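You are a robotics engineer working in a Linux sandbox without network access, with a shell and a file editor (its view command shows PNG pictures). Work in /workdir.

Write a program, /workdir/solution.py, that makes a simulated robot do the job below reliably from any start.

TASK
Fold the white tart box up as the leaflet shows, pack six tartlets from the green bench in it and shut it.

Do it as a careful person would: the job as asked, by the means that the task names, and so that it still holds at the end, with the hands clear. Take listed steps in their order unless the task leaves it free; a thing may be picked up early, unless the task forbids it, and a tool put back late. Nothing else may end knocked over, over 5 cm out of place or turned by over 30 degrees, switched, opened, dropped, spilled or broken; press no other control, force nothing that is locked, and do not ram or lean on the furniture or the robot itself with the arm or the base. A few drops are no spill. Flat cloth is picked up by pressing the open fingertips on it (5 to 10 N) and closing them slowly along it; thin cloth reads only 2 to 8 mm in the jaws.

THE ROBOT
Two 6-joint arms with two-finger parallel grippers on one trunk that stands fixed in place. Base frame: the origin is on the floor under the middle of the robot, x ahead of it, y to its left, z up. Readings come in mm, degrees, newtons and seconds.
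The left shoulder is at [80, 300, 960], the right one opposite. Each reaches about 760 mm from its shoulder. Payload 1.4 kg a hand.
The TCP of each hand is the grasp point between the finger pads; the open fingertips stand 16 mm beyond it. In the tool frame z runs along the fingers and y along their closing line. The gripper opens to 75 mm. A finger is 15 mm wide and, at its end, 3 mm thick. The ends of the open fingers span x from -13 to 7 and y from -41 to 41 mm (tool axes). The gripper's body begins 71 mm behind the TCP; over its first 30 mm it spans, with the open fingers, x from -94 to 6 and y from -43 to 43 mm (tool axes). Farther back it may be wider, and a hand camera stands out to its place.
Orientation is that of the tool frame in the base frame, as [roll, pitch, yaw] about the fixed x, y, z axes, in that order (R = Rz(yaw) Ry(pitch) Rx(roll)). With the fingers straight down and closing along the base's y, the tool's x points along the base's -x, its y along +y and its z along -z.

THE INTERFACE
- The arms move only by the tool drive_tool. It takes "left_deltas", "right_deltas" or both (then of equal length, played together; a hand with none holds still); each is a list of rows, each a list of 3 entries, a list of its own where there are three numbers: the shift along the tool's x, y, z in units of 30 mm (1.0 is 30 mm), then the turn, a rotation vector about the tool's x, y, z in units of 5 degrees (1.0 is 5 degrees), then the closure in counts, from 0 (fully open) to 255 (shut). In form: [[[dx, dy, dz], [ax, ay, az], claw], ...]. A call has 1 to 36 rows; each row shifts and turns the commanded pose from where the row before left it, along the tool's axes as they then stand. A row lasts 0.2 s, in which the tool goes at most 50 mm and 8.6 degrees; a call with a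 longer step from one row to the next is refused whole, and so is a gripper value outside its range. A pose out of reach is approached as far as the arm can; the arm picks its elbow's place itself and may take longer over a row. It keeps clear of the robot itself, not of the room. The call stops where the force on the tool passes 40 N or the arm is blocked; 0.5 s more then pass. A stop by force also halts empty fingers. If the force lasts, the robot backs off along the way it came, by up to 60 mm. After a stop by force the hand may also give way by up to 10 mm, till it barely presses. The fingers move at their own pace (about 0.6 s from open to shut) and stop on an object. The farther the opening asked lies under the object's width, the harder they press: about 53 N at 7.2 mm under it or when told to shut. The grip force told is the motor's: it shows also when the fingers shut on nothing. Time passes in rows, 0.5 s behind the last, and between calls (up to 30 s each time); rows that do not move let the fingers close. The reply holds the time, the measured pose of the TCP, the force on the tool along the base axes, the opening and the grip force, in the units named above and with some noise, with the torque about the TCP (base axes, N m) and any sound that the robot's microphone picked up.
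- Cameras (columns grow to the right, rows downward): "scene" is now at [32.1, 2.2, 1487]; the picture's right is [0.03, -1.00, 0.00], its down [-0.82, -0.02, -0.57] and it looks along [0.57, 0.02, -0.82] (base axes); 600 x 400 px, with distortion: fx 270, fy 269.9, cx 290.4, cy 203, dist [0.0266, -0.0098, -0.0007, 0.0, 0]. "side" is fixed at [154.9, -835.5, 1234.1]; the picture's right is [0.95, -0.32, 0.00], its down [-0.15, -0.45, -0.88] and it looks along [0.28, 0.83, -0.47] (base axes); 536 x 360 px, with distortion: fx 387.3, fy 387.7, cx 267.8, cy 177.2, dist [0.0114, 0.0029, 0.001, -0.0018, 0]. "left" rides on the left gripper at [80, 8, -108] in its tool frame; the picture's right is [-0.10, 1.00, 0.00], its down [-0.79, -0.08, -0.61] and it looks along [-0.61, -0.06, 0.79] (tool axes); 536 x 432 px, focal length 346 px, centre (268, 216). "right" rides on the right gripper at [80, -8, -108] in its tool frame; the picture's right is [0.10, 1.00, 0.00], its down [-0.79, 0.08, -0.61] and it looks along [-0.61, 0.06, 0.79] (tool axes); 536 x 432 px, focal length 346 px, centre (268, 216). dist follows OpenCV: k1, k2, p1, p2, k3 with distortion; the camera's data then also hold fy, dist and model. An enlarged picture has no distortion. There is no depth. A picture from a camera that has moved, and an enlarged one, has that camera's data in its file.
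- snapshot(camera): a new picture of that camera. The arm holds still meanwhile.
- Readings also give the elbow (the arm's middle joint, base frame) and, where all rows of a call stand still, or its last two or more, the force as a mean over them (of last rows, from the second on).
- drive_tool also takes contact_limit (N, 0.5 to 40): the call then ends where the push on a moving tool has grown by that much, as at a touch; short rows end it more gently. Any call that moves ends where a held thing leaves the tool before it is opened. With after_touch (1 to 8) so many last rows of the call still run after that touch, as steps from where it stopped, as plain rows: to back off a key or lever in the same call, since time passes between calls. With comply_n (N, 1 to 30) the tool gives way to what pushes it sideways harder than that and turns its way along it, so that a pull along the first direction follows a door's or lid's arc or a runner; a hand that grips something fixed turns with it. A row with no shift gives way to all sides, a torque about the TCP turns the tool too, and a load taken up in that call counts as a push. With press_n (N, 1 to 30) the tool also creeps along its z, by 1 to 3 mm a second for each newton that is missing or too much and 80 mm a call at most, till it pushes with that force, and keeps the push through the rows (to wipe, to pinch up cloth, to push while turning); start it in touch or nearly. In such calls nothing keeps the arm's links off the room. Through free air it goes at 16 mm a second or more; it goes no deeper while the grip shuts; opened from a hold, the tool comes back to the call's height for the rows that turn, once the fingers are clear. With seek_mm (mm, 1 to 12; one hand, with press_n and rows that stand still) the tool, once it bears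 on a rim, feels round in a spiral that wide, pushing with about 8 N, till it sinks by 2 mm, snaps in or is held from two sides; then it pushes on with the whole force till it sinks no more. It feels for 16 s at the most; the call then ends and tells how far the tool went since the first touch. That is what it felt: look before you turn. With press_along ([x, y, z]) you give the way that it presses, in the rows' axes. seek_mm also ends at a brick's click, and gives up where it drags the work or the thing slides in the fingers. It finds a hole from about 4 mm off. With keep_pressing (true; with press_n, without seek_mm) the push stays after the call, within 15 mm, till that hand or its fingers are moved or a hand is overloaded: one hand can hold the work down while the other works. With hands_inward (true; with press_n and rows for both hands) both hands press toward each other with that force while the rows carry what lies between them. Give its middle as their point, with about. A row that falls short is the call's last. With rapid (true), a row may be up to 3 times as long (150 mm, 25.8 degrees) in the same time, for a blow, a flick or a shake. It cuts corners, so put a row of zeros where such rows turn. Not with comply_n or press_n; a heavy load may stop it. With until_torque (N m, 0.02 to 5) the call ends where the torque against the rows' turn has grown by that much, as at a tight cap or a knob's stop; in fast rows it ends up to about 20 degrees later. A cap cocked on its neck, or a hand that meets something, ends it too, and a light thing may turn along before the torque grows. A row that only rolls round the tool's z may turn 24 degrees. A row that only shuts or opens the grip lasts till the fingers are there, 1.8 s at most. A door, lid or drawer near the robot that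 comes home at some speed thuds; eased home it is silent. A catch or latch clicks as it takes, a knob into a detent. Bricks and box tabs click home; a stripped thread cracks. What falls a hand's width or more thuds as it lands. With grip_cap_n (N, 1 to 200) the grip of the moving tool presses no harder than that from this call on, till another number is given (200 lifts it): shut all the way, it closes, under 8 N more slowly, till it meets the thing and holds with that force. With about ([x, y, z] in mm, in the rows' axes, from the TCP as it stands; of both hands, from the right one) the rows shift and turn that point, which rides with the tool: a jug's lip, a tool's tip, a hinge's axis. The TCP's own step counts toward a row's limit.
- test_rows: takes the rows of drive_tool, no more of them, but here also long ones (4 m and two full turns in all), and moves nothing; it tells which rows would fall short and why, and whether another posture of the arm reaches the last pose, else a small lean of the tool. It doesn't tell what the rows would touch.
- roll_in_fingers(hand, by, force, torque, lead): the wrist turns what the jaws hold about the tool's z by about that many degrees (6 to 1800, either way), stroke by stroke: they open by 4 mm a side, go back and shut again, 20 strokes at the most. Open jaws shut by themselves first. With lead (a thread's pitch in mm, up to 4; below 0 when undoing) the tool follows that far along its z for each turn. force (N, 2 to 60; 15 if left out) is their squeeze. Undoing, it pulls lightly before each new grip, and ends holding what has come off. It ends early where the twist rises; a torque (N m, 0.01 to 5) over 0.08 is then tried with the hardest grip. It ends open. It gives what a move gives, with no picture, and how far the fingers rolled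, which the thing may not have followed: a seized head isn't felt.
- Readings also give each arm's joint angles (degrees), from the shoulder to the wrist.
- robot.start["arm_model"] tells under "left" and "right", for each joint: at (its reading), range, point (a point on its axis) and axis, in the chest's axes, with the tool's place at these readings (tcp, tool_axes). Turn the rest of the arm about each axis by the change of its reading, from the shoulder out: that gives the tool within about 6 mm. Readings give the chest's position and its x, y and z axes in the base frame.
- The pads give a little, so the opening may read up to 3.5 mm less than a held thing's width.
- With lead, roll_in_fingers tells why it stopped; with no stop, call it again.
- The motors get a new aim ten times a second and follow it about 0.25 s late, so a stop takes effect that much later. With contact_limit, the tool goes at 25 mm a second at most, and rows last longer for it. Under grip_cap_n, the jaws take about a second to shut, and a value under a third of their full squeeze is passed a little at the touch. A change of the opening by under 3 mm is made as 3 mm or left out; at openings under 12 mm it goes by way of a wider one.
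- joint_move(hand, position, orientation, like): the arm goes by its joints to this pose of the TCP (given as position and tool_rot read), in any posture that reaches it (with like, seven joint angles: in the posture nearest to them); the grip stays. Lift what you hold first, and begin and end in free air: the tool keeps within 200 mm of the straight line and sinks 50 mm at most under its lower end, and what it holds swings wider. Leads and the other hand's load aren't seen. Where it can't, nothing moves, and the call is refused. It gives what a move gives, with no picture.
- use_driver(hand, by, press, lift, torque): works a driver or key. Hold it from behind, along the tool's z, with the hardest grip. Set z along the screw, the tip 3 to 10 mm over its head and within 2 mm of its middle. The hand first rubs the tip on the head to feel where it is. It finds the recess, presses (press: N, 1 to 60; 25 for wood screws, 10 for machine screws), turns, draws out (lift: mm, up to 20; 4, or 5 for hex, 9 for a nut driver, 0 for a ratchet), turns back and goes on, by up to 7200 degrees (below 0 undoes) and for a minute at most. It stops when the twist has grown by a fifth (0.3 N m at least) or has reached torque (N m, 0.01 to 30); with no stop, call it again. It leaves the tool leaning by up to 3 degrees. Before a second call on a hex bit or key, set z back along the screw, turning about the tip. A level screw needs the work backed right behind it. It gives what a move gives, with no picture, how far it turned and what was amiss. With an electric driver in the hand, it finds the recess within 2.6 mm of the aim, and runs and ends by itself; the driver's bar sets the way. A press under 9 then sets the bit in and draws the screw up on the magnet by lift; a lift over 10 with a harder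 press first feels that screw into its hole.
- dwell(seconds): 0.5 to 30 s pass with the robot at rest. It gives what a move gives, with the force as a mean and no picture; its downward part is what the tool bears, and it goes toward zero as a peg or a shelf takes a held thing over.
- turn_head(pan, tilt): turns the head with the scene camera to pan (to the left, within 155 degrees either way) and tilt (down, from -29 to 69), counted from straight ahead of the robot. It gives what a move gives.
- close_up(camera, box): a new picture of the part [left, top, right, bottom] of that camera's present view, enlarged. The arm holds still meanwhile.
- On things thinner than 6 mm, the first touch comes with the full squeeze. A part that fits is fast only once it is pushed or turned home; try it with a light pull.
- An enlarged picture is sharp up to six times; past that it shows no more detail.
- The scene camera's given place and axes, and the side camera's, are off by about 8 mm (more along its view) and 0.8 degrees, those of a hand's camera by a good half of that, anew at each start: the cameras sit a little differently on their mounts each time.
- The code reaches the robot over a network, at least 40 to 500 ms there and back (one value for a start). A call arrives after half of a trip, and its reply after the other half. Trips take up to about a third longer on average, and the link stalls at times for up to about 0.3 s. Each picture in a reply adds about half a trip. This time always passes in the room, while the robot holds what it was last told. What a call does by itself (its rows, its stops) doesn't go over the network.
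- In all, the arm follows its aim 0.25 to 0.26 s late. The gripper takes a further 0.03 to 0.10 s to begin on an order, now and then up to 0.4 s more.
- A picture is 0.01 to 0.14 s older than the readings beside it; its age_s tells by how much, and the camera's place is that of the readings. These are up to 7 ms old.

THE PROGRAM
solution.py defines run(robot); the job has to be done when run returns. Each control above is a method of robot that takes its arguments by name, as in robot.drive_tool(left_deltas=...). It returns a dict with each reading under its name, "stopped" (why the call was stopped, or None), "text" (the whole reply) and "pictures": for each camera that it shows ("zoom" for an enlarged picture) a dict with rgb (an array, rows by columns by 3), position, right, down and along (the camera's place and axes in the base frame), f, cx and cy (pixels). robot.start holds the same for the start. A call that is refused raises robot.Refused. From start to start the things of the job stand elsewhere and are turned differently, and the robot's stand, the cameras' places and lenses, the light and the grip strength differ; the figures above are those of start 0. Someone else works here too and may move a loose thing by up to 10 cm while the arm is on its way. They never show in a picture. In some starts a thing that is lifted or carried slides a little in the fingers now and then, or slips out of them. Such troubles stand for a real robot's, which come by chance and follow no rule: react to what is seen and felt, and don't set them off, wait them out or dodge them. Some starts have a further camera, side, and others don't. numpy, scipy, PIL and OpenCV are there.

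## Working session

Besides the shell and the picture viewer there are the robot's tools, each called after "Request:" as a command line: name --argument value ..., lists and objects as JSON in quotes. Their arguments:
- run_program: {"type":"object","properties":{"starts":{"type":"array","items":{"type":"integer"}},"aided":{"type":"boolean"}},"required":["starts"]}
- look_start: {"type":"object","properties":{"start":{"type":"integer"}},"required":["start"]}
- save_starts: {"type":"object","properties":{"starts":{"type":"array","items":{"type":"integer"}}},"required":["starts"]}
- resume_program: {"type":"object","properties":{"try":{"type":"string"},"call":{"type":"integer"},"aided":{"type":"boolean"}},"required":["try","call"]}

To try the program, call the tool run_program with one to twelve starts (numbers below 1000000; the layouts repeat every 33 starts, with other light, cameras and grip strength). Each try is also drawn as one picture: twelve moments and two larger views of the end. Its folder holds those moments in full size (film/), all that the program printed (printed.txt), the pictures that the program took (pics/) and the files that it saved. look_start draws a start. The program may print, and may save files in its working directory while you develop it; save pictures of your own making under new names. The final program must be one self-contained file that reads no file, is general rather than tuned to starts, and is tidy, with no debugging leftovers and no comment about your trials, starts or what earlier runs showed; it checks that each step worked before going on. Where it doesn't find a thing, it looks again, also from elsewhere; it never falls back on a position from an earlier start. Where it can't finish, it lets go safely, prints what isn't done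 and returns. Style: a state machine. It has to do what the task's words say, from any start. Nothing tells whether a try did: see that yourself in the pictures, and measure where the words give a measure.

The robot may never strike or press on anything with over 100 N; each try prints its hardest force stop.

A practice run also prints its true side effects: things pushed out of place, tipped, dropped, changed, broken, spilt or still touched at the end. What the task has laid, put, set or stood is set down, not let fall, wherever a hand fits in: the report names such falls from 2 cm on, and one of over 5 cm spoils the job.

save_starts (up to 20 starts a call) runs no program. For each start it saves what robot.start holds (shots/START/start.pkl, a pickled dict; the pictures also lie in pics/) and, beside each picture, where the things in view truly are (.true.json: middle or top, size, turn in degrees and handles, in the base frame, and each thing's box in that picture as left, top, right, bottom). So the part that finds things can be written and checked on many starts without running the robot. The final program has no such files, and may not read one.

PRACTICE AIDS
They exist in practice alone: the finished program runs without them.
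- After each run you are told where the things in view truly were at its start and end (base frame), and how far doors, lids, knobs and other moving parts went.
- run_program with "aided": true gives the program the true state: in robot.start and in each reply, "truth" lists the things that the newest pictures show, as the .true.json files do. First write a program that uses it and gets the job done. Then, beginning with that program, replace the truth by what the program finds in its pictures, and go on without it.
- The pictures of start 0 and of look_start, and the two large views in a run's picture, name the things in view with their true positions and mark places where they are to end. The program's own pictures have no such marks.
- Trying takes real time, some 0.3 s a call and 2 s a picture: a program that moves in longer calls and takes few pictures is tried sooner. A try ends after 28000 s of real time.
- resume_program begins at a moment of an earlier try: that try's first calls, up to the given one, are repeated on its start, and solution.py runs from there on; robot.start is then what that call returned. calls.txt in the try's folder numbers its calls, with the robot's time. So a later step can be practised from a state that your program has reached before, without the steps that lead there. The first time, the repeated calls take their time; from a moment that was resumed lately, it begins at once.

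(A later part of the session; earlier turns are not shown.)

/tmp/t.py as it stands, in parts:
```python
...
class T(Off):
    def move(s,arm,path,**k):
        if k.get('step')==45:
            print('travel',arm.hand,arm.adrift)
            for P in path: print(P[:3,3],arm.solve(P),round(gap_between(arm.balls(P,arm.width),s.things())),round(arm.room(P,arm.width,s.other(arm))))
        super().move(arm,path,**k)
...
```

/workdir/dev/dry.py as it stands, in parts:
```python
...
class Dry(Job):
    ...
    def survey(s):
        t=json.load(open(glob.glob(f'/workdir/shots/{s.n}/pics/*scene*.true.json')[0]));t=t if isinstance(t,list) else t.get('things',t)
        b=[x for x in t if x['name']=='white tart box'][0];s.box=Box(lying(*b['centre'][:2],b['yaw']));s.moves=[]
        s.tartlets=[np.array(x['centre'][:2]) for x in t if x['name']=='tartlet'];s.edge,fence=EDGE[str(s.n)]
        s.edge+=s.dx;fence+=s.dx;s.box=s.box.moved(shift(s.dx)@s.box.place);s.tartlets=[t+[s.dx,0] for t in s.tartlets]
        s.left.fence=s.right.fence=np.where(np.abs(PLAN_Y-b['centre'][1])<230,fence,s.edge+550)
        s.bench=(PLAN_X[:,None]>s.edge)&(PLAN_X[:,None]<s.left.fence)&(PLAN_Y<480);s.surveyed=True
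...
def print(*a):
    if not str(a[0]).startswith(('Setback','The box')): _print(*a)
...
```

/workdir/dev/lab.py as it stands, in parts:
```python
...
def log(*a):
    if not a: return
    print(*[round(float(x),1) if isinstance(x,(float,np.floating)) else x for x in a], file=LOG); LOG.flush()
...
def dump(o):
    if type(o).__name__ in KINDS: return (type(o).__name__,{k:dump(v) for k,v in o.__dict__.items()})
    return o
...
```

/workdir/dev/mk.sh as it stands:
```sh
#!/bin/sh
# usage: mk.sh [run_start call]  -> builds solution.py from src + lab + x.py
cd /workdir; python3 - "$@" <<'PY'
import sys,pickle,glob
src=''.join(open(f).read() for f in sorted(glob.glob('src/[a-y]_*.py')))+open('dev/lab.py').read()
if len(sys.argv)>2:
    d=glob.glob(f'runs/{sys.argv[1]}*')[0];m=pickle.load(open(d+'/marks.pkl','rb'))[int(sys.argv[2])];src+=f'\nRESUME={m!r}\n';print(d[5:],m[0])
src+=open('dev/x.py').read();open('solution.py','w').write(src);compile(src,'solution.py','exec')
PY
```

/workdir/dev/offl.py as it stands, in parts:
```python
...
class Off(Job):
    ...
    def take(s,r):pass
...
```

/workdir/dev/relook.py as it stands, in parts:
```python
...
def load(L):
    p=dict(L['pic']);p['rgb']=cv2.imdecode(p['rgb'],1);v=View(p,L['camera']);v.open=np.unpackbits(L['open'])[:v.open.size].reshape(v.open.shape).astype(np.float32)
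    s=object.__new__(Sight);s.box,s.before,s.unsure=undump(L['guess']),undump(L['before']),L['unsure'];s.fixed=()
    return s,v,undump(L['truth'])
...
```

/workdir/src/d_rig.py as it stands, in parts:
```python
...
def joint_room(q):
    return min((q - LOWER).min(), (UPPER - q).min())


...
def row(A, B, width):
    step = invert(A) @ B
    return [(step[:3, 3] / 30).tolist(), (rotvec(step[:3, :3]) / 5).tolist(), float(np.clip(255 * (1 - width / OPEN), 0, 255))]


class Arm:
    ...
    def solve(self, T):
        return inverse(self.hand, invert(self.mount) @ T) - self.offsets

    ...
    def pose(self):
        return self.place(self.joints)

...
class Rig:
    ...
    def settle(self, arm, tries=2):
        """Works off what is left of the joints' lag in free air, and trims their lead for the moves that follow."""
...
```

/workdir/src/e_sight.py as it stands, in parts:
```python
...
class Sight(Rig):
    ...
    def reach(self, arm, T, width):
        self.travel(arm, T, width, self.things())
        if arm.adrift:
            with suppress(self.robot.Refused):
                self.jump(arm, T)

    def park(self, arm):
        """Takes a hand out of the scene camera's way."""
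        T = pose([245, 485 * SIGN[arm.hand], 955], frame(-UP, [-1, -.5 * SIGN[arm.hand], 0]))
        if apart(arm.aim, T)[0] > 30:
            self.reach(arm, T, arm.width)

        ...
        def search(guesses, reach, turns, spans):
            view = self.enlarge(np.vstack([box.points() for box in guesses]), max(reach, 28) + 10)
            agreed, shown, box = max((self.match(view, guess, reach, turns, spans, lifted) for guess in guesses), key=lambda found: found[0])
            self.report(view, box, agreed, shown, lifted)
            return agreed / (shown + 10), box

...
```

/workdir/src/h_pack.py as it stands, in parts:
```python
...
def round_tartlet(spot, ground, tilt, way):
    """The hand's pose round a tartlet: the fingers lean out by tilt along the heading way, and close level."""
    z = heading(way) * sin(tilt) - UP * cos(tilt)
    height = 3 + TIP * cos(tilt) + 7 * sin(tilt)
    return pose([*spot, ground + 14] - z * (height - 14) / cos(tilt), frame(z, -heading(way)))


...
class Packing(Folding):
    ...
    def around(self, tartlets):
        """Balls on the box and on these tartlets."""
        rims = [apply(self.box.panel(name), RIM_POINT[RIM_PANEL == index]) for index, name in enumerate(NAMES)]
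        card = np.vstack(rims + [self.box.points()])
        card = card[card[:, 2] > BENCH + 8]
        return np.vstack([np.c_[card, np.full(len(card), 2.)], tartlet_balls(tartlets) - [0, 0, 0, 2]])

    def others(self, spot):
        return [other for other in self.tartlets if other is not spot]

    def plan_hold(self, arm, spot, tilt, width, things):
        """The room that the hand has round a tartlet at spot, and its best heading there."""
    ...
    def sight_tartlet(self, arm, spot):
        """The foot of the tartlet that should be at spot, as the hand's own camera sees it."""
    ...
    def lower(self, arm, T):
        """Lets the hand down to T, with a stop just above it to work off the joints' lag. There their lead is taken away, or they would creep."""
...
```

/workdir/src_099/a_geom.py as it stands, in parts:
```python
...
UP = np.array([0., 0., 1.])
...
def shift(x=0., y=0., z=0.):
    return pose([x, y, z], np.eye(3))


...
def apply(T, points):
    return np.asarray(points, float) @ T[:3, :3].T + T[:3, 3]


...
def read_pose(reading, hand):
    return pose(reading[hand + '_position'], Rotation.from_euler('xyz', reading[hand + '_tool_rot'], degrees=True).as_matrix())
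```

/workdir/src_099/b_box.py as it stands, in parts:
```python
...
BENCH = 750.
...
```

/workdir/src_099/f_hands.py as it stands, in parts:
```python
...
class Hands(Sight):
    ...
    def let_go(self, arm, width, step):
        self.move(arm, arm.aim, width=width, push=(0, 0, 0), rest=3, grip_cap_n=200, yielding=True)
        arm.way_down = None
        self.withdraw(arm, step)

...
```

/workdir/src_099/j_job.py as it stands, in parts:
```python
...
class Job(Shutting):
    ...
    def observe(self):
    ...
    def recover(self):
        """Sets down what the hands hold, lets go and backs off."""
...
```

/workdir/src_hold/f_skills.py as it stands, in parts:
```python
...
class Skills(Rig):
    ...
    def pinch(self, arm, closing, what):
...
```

```bash
cd /workdir && for f in runs/098_*/log.txt runs/101_start1/log.txt runs/101_start2/log.txt; do grep -E "^[A-G] " $f | sed 's/\[[ 0-9.-]*  *[0-9.-]*\] //' | cut -c1-420; done
```

```text
A 42.2/2.9 43.7/2.1 42.5/2.7 41.4/4.1 44.0/2.2 43.7/2.6 41.4/3.3 44.0/1.7 43.7/2.2 42.5/2.8 41.8/3.4 43.3/3.0 44.0/1.8 44.4/2.3 40.7/4.6 43.3/2.8 43.7/1.9 43.3/2.3 44.0/2.9 43.7/2.4 44.0/2.0 43.7/2.2 41.8/3.6 43.7/2.5 42.2/3.8 43.7/2.0 43.3/2.6 43.7/2.1 43.3/2.3 44.0/2.1
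B 43.6/1.5! 35.2/13.4! 41.2/1.1! 40.8/1.6! 42.0/1.0! 42.2/1.0! 41.0/1.8! 42.0/1.2! 40.8/1.6! 42.0/0.4! 41.2/1.6! 40.8/2.1! 40.6/1.8! 41.0/1.4! 42.2/1.7! 41.2/1.4! 41.0/1.5! 42.0/1.3! 41.2/1.4! 40.8/1.7! 41.0/1.0! 42.0/0.6! 41.4/1.4! 41.2/1.5! 41.0/1.9! 41.2/0.7! 40.8/1.2! 41.2/1.9! 40.8/1.7! 41.2/1.3!
D 41.4/3.5! 43.1/2.7 43.4/2.4 43.1/2.9 43.4/2.3 42.3/3.4 43.7/2.8 43.1/3.0 43.7/1.9 44.0/1.8 43.4/2.2 42.0/2.8 43.7/2.2 43.1/2.2 43.4/2.6 43.1/2.5 43.4/2.2 44.0/1.7 43.4/2.1 43.7/2.2 43.4/2.6 43.7/2.2 43.4/2.1 42.0/3.1 43.4/1.9 43.4/2.3 43.7/2.3 43.1/1.9 43.7/2.1 43.1/2.3
E 44.2/1.6 42.4/2.7 45.6/0.8 43.1/2.0 42.8/2.3 42.1/2.5 39.5/5.6 44.0/1.7 43.3/2.1 43.4/1.9 43.5/1.8 40.2/4.7 43.5/2.1 45.1/1.3 43.3/2.6 42.6/2.1 43.5/2.2 42.1/2.0 43.5/2.1 41.9/2.6 43.3/1.7 44.2/1.5 43.7/2.0 43.7/1.4 42.6/2.1 43.5/2.1 43.5/2.0 42.1/2.6 42.6/2.9 45.8/0.6
F 41.5/3.1! 41.7/2.7! 40.0/4.3! 41.5/2.4! 40.0/4.6! 42.2/2.6! 42.2/2.6! 41.5/3.1! 41.7/2.5! 41.0/2.8! 41.3/2.9! 41.5/3.0! 40.0/4.2! 42.3/2.5! 41.5/3.6! 40.0/3.8! 41.3/3.3! 42.3/2.7! 41.5/3.4! 42.3/2.3! 41.5/3.2! 40.0/4.9! 41.3/3.1! 42.3/2.5! 41.5/3.2! 41.7/3.1! 40.0/4.1! 41.5/2.8! 41.5/3.6! 41.7/2.7!
D left 31 50.0>[2]45.4/1.6>45.4/1.8  50.4>[2]44.8/1.2>44.8/2.0  49.6>[2]43.8/2.1>43.8/1.9  49.8>[2]44.2/1.7>44.2/2.2  50.2>[2]43.4/2.3>46.0/0.0  49.6>[1]44.0/1.3>44.0/1.7  50.0>[2]45.2/1.4>45.2/1.1  50.2>[2]44.4/1.0>44.6/1.4  49.6>[2]44.2/0.5>44.4/1.1  50.4>[1]44.0/1.0>44.0/1.5  50.0>[2]45.2/0.6>45.2/1.3  50.2>[2]45.4/0.9>45.6/0.6  50.4>[2]44.2/1.2>44.2/1.3  50.2>[2]45.4/0.8>45.4/1.0  50.4>[2]44.4/1.3>44.4/1.2  50.4>
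E left 24 48.4>44.6/1.3>44.6/1.3  48.6>[2]42.8/1.5>42.8/1.2  48.8>[2]43.0/2.1>43.0/1.0  48.0>[2]44.2/0.9>44.2/1.4  48.2>[2]42.8/1.8>42.8/1.5  48.8>[2]43.0/2.0>43.0/1.3  49.0>[2]44.2/0.7>44.2/1.1  48.2>[2]42.8/1.8>42.8/2.2  48.8>[2]42.8/1.8>42.8/1.3  48.8>[2]43.2/1.9>43.2/1.4  48.2>[2]43.2/1.6>43.2/1.9  48.2>[2]44.4/0.6>44.4/1.5  48.4>[2]43.0/2.0>43.0/2.2  49.0>[2]44.2/1.0>44.2/0.9  48.2>[2]43.2/1.8>43.2/2.3  48.2>[2]
F left 0 [3]43.6/2.5>43.6/2.3  [2]43.2/2.5>43.6/2.1  [3]43.8/2.2>43.8/2.1  [2]43.2/2.7>43.2/2.9  [1]43.0/2.8>43.6/2.8  [2]42.6/2.8>45.2/0.0  [2]43.8/1.7>43.8/1.6  [2]43.6/1.2>43.6/1.7  [3]44.8/0.9>44.8/1.1  [3]43.8/1.3>43.8/1.1  [3]44.0/1.3>44.0/1.4  [2]43.8/1.5>43.8/1.3  [2]44.0/1.6>44.0/1.0  [2]44.0/1.1>44.0/1.1  [2]43.6/1.7>43.6/1.9  [3]44.8/0.2>44.8/0.5  [2]43.6/0.9>43.6/1.3  [3]44.8/1.0>44.8/0.7  [3]43.6/1.4>43.
A left 0 44.2/2.2>44.2/2.2  42.4/3.2>42.4/3.2  42.0/3.7>42.0/3.4  42.0/3.8>42.0/4.0  44.4/2.2>44.4/1.5  42.4/3.1>42.4/2.8  44.8/1.5>44.8/1.6  [9]41.6/4.2>41.6/4.0  44.2/1.6>44.2/2.7  42.2/3.7>42.2/3.5  42.4/3.4>42.4/3.5  42.2/3.0>42.2/3.9  44.8/1.8>44.8/0.9  42.0/3.4>42.0/3.3  44.4/2.3>44.4/2.1  41.8/4.2>41.8/3.7  44.2/1.6>44.2/2.1  45.6/0.9>45.6/1.0  44.2/2.0>44.2/2.0  42.4/3.3>42.4/2.7  44.8/2.1>44.8/1.6  [9]41.6/4
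D left 0 49.8>[2]46.8/1.4>45.8/1.7  49.8>[2]46.4/0.0>44.8/2.1  49.8>44.8/1.9>44.8/1.7  49.6>[2]46.4/0.9>44.8/1.2  49.8>[2]44.0/2.0>44.0/2.1  50.0>[2]44.6/1.8>44.6/2.4  49.6>[2]44.0/1.2>44.0/2.1  50.0>44.2/1.8>44.2/1.9  50.2>[2]43.8/2.5>43.8/1.7  49.8>[2]44.2/2.2>44.2/2.3  50.2>[2]44.4/4.1>45.8/1.2  49.8>44.0/1.7>44.0/1.6  50.0>45.2/0.2>45.2/0.7  50.2>[2]45.2/0.7>45.2/1.1  50.2>[2]44.0/1.1>44.0/1.2  50.0>44.0/0.9>44.0
G right 0 [5]44.8/1.8>44.8/1.6  [5]45.0/0.1>45.2/0.4  45.2/1.1>45.2/0.4  43.6/1.0>43.6/1.4  [4]44.8/1.0>44.8/0.6  [4]45.2/0.1>45.4/0.6  [4]45.2/0.1>45.4/0.2  43.6/0.6>43.6/1.6  [4]44.8/1.2>44.8/0.6  [4]45.6/0.7>[2]45.6/1.1  [4]44.8/0.8>44.8/0.6  43.2/0.8>43.2/0.9  45.4/0.9>45.4/0.7  43.6/1.3>43.6/0.8  45.2/2.2>45.0/1.8  43.2/1.8>43.6/2.2  43.4/2.3>43.4/2.6  44.8/2.7>44.8/2.5  45.2/2.1>45.2/1.7  43.6/1.9>43.6/1.5  43.
```

```bash
cd /workdir && python3 - <<'E'
import pickle,glob,numpy as np
for s in (102,104,105,107,108,111):
    d=np.array(pickle.load(open(f'runs/107_start{s}/pinch.pkl','rb')))
    for n in np.unique(d[:,0]):
        e=d[d[:,0]==n]; c=(e[:,4]+e[:,5]/.8+e[:,2]+e[:,3]/.8)/2-40
        print(s,int(n),' '.join(f'{x:.0f}' for x in c))
E
cat runs/107_start108/log.txt | grep -v "held thing" | head; grep -h "!!" runs/107_start108/log.txt | sed 's/[0-9]\+/N/g' | sort | uniq -c
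```

```text
102 0 7 6 6 5 6 5 7 5 5 5 7 5 4 5
102 2 6 6 6 5 5 5 5 5 6 5 5 5 6 5
102 3 6 4 5 6 5 5 5 4 6 6 6 5 5 6
102 4 7 6 5 5 5 5 5 6 6 5 6 5 5 5
102 5 5 5 5 5 6 4 6 6 5 5 5 5 5 4
104 0 5 6 6 5 5 6 5 6 22 5 5 4 5 4
104 2 7 6 6 6 6 7 6 5 5 5 5 5 5 5
104 3 7 7 6 5 6 6 7 6 7 5 6 5 6 8
104 4 7 7 6 5 5 5 6 6 5 5 6 5 6 5
104 5 6 6 6 7 5 5 5 5 5 4 4 4 4 4
105 0 6 7 7 6 5 4 5 5 5 5 4 5 5 5
105 1 6 7 7 6 6 7 6 5 5 13 6 5 5 5
105 2 6 5 6 6 5 5 5 6 5 5 5 6 5 6
105 3 5 5 5 5 5 5 5 5 5 5 7 5 5 5
105 4 5 5 6 6 5 5 6 6 6 5 5 4 5 4
105 5 6 7 6 5 6 7 5 5 6 5 6 6 6 5
107 0 7 7 6 5 5 5 5 5 5 5 5 5 5 4
107 1 7 7 8 6 6 6 6 6 6 5 5 6 5 6
107 2 6 7 7 8 6 6 6 6 6 6 6 6 6 5
107 3 7 7 7 7 6 7 6 5 5 5 6 6 5 5
107 4 7 6 6 6 6 5 6 6 6 6 7 6 5 6
107 5 7 7 5 7 7 5 7 5 6 5 5 5 5 4
108 0 6 5 5 6 5 5 5 5 5 5 5 5 6 5
108 1 6 5 5 6 5 5 6 5 5 5 5 6 5 5
108 3 6 6 5 7 6 6 5 5 6 4 4 5 5 6
108 4 7 6 6 6 5 6 6 6 6 5 5 5 5 5
108 5 5 5 5 5 5 5 5 5 5 5 6 6 5 5
111 0 7 6 5 5 5 5 5 5 5 5 6 5 5 5
111 1 6 6 5 5 5 4 4 4 4 4 5 4 4 4
111 2 6 6 5 5 5 5 5 5 4 4 5 5 5 7
111 3 6 5 6 6 5 4 5 6 5 5 4 5 5 5
111 4 6 6 5 4 4 4 4 5 4 5 5 5 5 5
111 5 5 5 6 5 5 5 6 5 5 5 6 5 5 5
blank [ 456. -288.] -171.0 [-3.3  4.2 14.1 -0.6 -0.1 -2.3] 44.6
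 look104 0.45 [ 454. -282.] 187 e [-0.  0. -0.] 
     21   !! stopped in row N (left hand): the held thing left the tool; the commanded pose is now the measured one
     22   !! stopped in row N (right hand): the held thing left the tool; the commanded pose is now the measured one
```

```bash
cd /workdir && cat > dev/x.py <<'E'
class X(Lab,Job):
    def main(s):
        R=s.robot._r; out=[]
        def go(w,dz,cap,n=1):
            rows=[[[0,0,dz/30],[0,0,0],255*(1-w/75)]]*n; t=s.reading['time']
            r=s.reading=R.drive_tool(left_deltas=rows,right_deltas=rows,grip_cap_n=cap)
            return (r['stopped'],r['time']-t,r['left_grip_width'],r['left_gripper_force'],r['right_grip_width'],r['right_gripper_force'])
        log(list(R.test_rows(left_deltas=[[[0,0,0],[0,0,0],0]]).keys())); log(list(R.snapshot(camera='left').keys()))
        for i in range(500):
            v=[(48.7,200),(48.7,200),(48.7,20),(48.7,4),(68,200)][i%5]
            a=go(v[0],.3,200); b=go(44.5,-.3,v[1]); out.append((v,a,b))
            if i%50==49: pickle.dump(out,open('air.pkl','wb'))
E
sh dev/mk.sh
```

```text
(no output)
```

Request:
run_program --starts '[105,108]'

```text
start 105: the program ran to its end; ended at 1273 s after 1002 calls; force stops 0; side effects: none; picture: runs/108_start105/film.png
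truly, at the start (base frame, mm): white tart box middle [472.0, -89.0, 751.0], turned -171.0 degrees; tartlet middle [462.0, 275.0, 760.0], turned 12.0 degrees; white tart box inside top [472.0, -91.0, 753.0], turned -171.0 degrees; tartlet middle [560.0, 267.0, 760.0], turned 112.0 degrees; tartlet middle [615.0, 168.0, 760.0], turned 75.0 degrees; tartlet middle [357.0, 287.0, 760.0], turned -39.0 degrees; tartlet middle [474.0, 149.0, 760.0], turned -3.0 degrees; tartlet middle [373.0, 141.0, 760.0], turned -82.0 degrees; white tart box right front ear middle [328.0, -6.0, 751.0], turned to -0.0 degrees (shut 90.0, open 0.0); white tart box right side middle [345.0, -110.0, 751.0], turned to 0.0 degrees (shut 90.0, open 0.0); white tart box front wall middle [455.0, 13.0, 751.0], turned to -0.0 degrees (shut 90.0, open 0.0); white tart box wall top middle [451.0, 41.0, 751.0], turned to -0.0 degrees (shut 90.0, open 0.0); white tart box right back ear middle [362.0, -212.0, 751.0], turned to 0.0 degrees (shut 90.0, open 0.0); white tart box inner wall middle [447.0, 68.0, 751.0], turned to -0.0 degrees (shut 90.0, open 0.0); blue cooling block middle [325.0, 845.0, 785.0], turned 0.0 degrees; white tart box back wall middle [489.0, -192.0, 751.0], turned to -0.0 degrees (shut 90.0, open 0.0)
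truly, at the end (base frame, mm): white tart box middle [472.0, -89.0, 751.0], turned -171.0 degrees; tartlet middle [462.0, 275.0, 760.0], turned 12.0 degrees; white tart box inside top [472.0, -91.0, 753.0], turned -171.0 degrees; tartlet middle [560.0, 267.0, 760.0], turned 112.0 degrees; tartlet middle [615.0, 168.0, 760.0], turned 75.0 degrees; tartlet middle [357.0, 287.0, 760.0], turned -39.0 degrees; tartlet middle [474.0, 149.0, 760.0], turned -3.0 degrees; tartlet middle [373.0, 141.0, 760.0], turned -82.0 degrees; white tart box right front ear middle [328.0, -6.0, 751.0], turned to -0.0 degrees (shut 90.0, open 0.0); white tart box right side middle [345.0, -110.0, 751.0], turned to 0.0 degrees (shut 90.0, open 0.0); white tart box front wall middle [455.0, 13.0, 751.0], turned to -0.0 degrees (shut 90.0, open 0.0); white tart box wall top middle [451.0, 41.0, 751.0], turned to -0.0 degrees (shut 90.0, open 0.0); white tart box right back ear middle [362.0, -212.0, 751.0], turned to 0.0 degrees (shut 90.0, open 0.0); white tart box inner wall middle [447.0, 68.0, 751.0], turned to -0.0 degrees (shut 90.0, open 0.0); blue cooling block middle [325.0, 845.0, 785.0], turned 0.0 degrees; white tart box back wall middle [489.0, -192.0, 751.0], turned to -0.0 degrees (shut 90.0, open 0.0)
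truly, parts that move: white tart box right front ear turns from 90 (shut) to 0 (open) degrees: -0 at the start, -0 to -0 on the way, -0 at the end; white tart box right side turns from 90 (shut) to 0 (open) degrees: 0 at the start, 0 to 0 on the way, 0 at the end; white tart box front wall turns from 90 (shut) to 0 (open) degrees: -0 at the start, -0 to -0 on the way, -0 at the end; white tart box wall top turns from 90 (shut) to 0 (open) degrees: -0 at the start, -0 to -0 on the way, -0 at the end; white tart box right back ear turns from 90 (shut) to 0 (open) degrees: 0 at the start, 0 to 0 on the way, 0 at the end; white tart box inner wall turns from 90 (shut) to 0 (open) degrees: -0 at the start, -0 to -0 on the way, -0 at the end; white tart box back wall turns from 90 (shut) to 0 (open) degrees: -0 at the start, -0 to -0 on the way, -0 at the end

start 108: the program ran to its end; ended at 1022 s after 1002 calls; force stops 0; side effects: none; picture: runs/108_start108/film.png
truly, at the start (base frame, mm): white tart box middle [452.0, -283.0, 751.0], turned -173.0 degrees; tartlet middle [382.0, 63.0, 760.0], turned -44.0 degrees; white tart box inside top [452.0, -285.0, 753.0], turned -173.0 degrees; tartlet middle [598.0, -58.0, 760.0], turned 65.0 degrees; tartlet middle [479.0, -25.0, 760.0], turned 4.0 degrees; tartlet middle [388.0, -32.0, 760.0], turned -104.0 degrees; tartlet middle [485.0, 54.0, 760.0], turned 42.0 degrees; tartlet middle [569.0, 34.0, 760.0], turned 137.0 degrees; white tart box right front ear middle [312.0, -194.0, 751.0], turned to -0.0 degrees (shut 90.0, open 0.0); white tart box right side middle [324.0, -298.0, 751.0], turned to 0.0 degrees (shut 90.0, open 0.0); white tart box wall top middle [437.0, -152.0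, 751.0], turned to -0.0 degrees (shut 90.0, open 0.0); white tart box inner wall middle [434.0, -125.0, 751.0], turned to -0.0 degrees (shut 90.0, open 0.0); white tart box front wall middle [440.0, -180.0, 751.0], turned to -0.0 degrees (shut 90.0, open 0.0); blue cooling block middle [325.0, 645.0, 785.0], turned 0.0 degrees; white tart box right back ear middle [336.0, -401.0, 751.0], turned to 0.0 degrees (shut 90.0, open 0.0); white tart box left front ear middle [568.0, -164.0, 751.0], turned to -0.0 degrees (shut 90.0, open 0.0)
truly, at the end (base frame, mm): white tart box middle [452.0, -283.0, 751.0], turned -173.0 degrees; tartlet middle [382.0, 63.0, 760.0], turned -44.0 degrees; white tart box inside top [452.0, -285.0, 753.0], turned -173.0 degrees; tartlet middle [598.0, -58.0, 760.0], turned 65.0 degrees; tartlet middle [479.0, -25.0, 760.0], turned 4.0 degrees; tartlet middle [388.0, -32.0, 760.0], turned -104.0 degrees; tartlet middle [485.0, 54.0, 760.0], turned 42.0 degrees; tartlet middle [569.0, 34.0, 760.0], turned 137.0 degrees; white tart box right front ear middle [312.0, -194.0, 751.0], turned to -0.0 degrees (shut 90.0, open 0.0); white tart box right side middle [324.0, -298.0, 751.0], turned to 0.0 degrees (shut 90.0, open 0.0); white tart box wall top middle [437.0, -152.0, 751.0], turned to -0.0 degrees (shut 90.0, open 0.0); white tart box inner wall middle [434.0, -125.0, 751.0], turned to -0.0 degrees (shut 90.0, open 0.0); white tart box front wall middle [440.0, -180.0, 751.0], turned to -0.0 degrees (shut 90.0, open 0.0); blue cooling block middle [325.0, 645.0, 785.0], turned 0.0 degrees; white tart box right back ear middle [336.0, -401.0, 751.0], turned to 0.0 degrees (shut 90.0, open 0.0); white tart box left front ear middle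 [568.0, -164.0, 751.0], turned to -0.0 degrees (shut 90.0, open 0.0)
truly, parts that move: white tart box right front ear turns from 90 (shut) to 0 (open) degrees: -0 at the start, -0 to -0 on the way, -0 at the end; white tart box right side turns from 90 (shut) to 0 (open) degrees: 0 at the start, 0 to 0 on the way, 0 at the end; white tart box wall top turns from 90 (shut) to 0 (open) degrees: -0 at the start, -0 to -0 on the way, -0 at the end; white tart box inner wall turns from 90 (shut) to 0 (open) degrees: -0 at the start, -0 to -0 on the way, -0 at the end; white tart box front wall turns from 90 (shut) to 0 (open) degrees: -0 at the start, -0 to -0 on the way, -0 at the end; white tart box right back ear turns from 90 (shut) to 0 (open) degrees: 0 at the start, 0 to 0 on the way, 0 at the end; white tart box left front ear turns from 90 (shut) to 0 (open) degrees: -0 at the start, -0 to -0 on the way, -0 at the end
```

```bash
cd /workdir; cut -c1-400 runs/108_start105/log.txt; python3 - <<'E'
import pickle,glob,numpy as np,collections
np.set_printoptions(precision=1,suppress=True,linewidth=200)
for f in sorted(glob.glob('runs/108_*/air.pkl')):
    D=pickle.load(open(f,'rb'))
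    for v in sorted({d[0] for d in D}):
        E=[d for d in D if d[0]==v]
        for k,name in((1,'open'),(2,'close')):
            w=np.array([[e[k][2],e[k][4]] for e in E]).ravel();g=np.array([[e[k][3],e[k][5]] for e in E]).ravel()
            print(v,name,'stops',sum(e[k][0] is not None for e in E),'w',np.percentile(w,[0,1,5,50,95,99,100]),'g',np.percentile(g,[50,95,99,100]),'dur',np.percentile([e[k][1] for e in E],[0,50,95]))
    print([(d[0],d[2]) for d in D if d[2][0] or abs(d[2][2]-44.5)>1.2 or abs(d[2][4]-44.5)>1.2][:8])
E
```

```text
['stopped', 'text', 'every row is in reach', 'pictures']
['stopped', 'text', 'taken', 'pictures']
(48.7, 4) open stops 0 w [48.3 48.3 48.3 48.3 49.1 49.1 49.1] g [0.  0.2 0.2 0.2] dur [1.  1.2 1.6]
(48.7, 4) close stops 0 w [42.7 42.7 43.  44.5 45.4 45.6 45.6] g [0.1 0.2 0.2 0.2] dur [1.  1.3 1.6]
(48.7, 20) open stops 0 w [48.3 48.3 48.3 48.3 49.1 49.1 49.1] g [0.1 0.2 0.2 0.2] dur [1.  1.2 1.5]
(48.7, 20) close stops 0 w [44.  44.4 44.4 45.2 46.1 46.1 46.1] g [0.1 0.2 0.2 0.2] dur [1.  1.3 1.6]
(48.7, 200) open stops 0 w [48.3 48.3 48.3 48.3 49.1 49.1 49.1] g [0.  0.2 0.2 0.3] dur [1.  1.2 1.5]
(48.7, 200) close stops 0 w [44.  44.  44.  44.4 44.9 45.1 45.1] g [0.1 0.2 0.2 0.3] dur [1.  1.3 1.6]
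(68, 200) open stops 0 w [67.5 67.7 67.7 68.3 68.3 68.5 68.5] g [0.1 0.2 0.2 0.2] dur [1.2 1.2 1.3]
(68, 200) close stops 0 w [44.  44.  44.  44.4 44.9 45.1 45.1] g [0.1 0.2 0.2 0.3] dur [1.2 1.2 1.3]
[((48.7, 20), (None, 1.0, 44.5, 0.1, 46.1, 0.1)), ((48.7, 4), (None, 1.200000000000001, 42.7, 0.0, 45.1, 0.0)), ((48.7, 20), (None, 1.3000000000000007, 45.7, 0.0, 46.1, 0.1)), ((48.7, 20), (None, 1.2999999999999972, 45.7, 0.0, 46.1, 0.1)), ((48.7, 20), (None, 1.3000000000000043, 45.7, 0.1, 46.1, 0.0)), ((48.7, 20), (None, 1.2999999999999972, 45.7, 0.1, 46.1, 0.1)), ((48.7, 20), (None, 1.2000000000000028, 45.7, 0.1, 46.1, 0.0)), ((48.7, 20), (None, 1.1999999999999886, 45.7, 0.2, 46.1, 0.2))]
(48.7, 4) open stops 0 w [48.4 48.4 48.4 48.4 49.  49.  49. ] g [0.1 0.2 0.2 0.2] dur [0.8 1.  1.3]
(48.7, 4) close stops 0 w [43.1 43.1 43.4 44.3 45.3 45.3 45.3] g [0.1 0.2 0.2 0.3] dur [0.8 1.2 1.3]
(48.7, 20) open stops 0 w [48.4 48.4 48.4 48.4 49.  49.  49. ] g [0.1 0.1 0.2 0.2] dur [0.7 0.9 1.1]
(48.7, 20) close stops 0 w [44.3 44.3 44.3 44.3 45.  45.  45. ] g [0.1 0.2 0.2 0.2] dur [0.8 1.2 1.3]
(48.7, 200) open stops 0 w [48.4 48.4 48.4 48.4 49.  49.  49. ] g [0.1 0.2 0.2 0.2] dur [0.8 1.  1.2]
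(48.7, 200) close stops 0 w [44.  44.  44.  44.3 44.3 44.3 44.3] g [0.1 0.2 0.2 0.2] dur [0.8 1.2 1.3]
(68, 200) open stops 0 w [67.9 67.9 67.9 68.2 68.2 68.2 68.2] g [0.  0.1 0.2 0.2] dur [0.9 1.  1.3]
(68, 200) close stops 0 w [44.  44.  44.  44.3 44.3 44.3 44.3] g [0.1 0.1 0.2 0.2] dur [0.9 1.  1.2]
[((48.7, 4), (None, 1.0, 43.1, 0.0, 45.0, 0.1)), ((48.7, 4), (None, 0.9000000000000057, 45.0, 0.0, 43.1, 0.1)), ((48.7, 4), (None, 0.9000000000000057, 44.3, 0.1, 43.1, 0.1)), ((48.7, 4), (None, 0.9000000000000057, 45.3, 0.1, 43.1, 0.1)), ((48.7, 4), (None, 0.9000000000000057, 45.3, 0.0, 43.1, 0.0)), ((48.7, 4), (None, 0.799999999999983, 44.3, 0.1, 43.1, 0.1)), ((48.7, 4), (None, 0.8000000000000114, 44.3, 0.2, 43.1, 0.0)), ((48.7, 4), (None, 0.8999999999999773, 45.3, 0.0, 43.1, 0.0))]
```

```bash
cd /workdir && cat > dev/x.py <<'E'
class X(Lab,Job):
    def raw(s,arm,widths,dz=0,**kw):
        rows=[row(np.eye(4),shift(z=dz),w) for w in widths]; t=s.reading['time']
        s.take(s.robot._r.drive_tool(**{arm.hand+'_deltas':rows},**kw)); st=s.reading['stopped']; arm.width=widths[-1]
        arm.command=arm.command@shift(z=dz*len(rows)); g=s.reading[arm.hand+'_gripper_force']
        if st:
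            for each in s.left,s.right: each.command,each.adrift=read_pose(s.reading,each.hand),True
        return (widths[-1],int(re.search(r'[0-9]+',st)[0]) if st else 0,s.reading['time']-t,arm.opening,g)
    def true(s,spot):
        p=apply(s.G,np.array(s.robot.tarts)[:,:3]); return p[np.linalg.norm(p[:,:2]-spot[:2],axis=1).argmin()]
    def main(s):
        for _ in range(3):
            try: s.survey(); break
            except Setback: pass
        s.observe()
        dice=np.random.default_rng(1); out=[]
        for n,spot in enumerate(list(s.tartlets)):
            things=s.around(s.others(spot)); plans=[]
            for arm in s.left,s.right:
                for tilt in (0,8,16,24):
                    room,way=s.plan_hold(arm,spot,tilt,68,things)
                    if room>4: plans.append((min(room,8)-tilt/30,len(plans),arm,tilt,way))
            if not plans: continue
            _,_,arm,tilt,way=max(plans)
            try:
                s.reach(arm,shift(z=42)@round_tartlet(spot,BENCH,tilt,way),68); s.settle(arm)
                foot=s.sight_tartlet(arm,spot); T=round_tartlet(foot[:2],foot[2],tilt,way); s.lower(arm,T); p0=s.true(foot)
                for i in range(15):
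                    p=s.true(p0); P=round_tartlet(foot[:2]+(p-p0)[:2],foot[2],tilt,way+dice.uniform(-14,14))
                    if joint_room(arm.solve(P))<2: P=T
                    s.move(arm,[(arm.aim,62)]*2+[P,P],rest=0,yielding=True); probes=[]
                    for A in 46.6,45.9,45.2,44.5,43.8:
                        probes.append(s.raw(arm,[A+3.6]*(2 if probes else 3)+[A],-.03))
                        if probes[-1][-1]>.65: break
                    arm.width=arm.opening-.3; z=arm.pose[2,3]
                    s.move(arm,[shift(z=z)@P for z in (4,8)],yielding=True)
                    out.append((n,i,probes,(arm.opening,s.reading[arm.hand+'_gripper_force'],arm.pose[2,3]-z,s.true(p0)[2]-p0[2]))); pickle.dump(out,open('pinch.pkl','wb'))
                    s.move(arm,[shift(z=z)@P for z in (4,0)],rest=0,yielding=True)
                s.let_go(arm,60,62*UP); s.park(arm)
            except Setback as e:
                log('setback',e); s.recover(); s.park(arm)
E
sh dev/mk.sh
```

```text
(no output)
```

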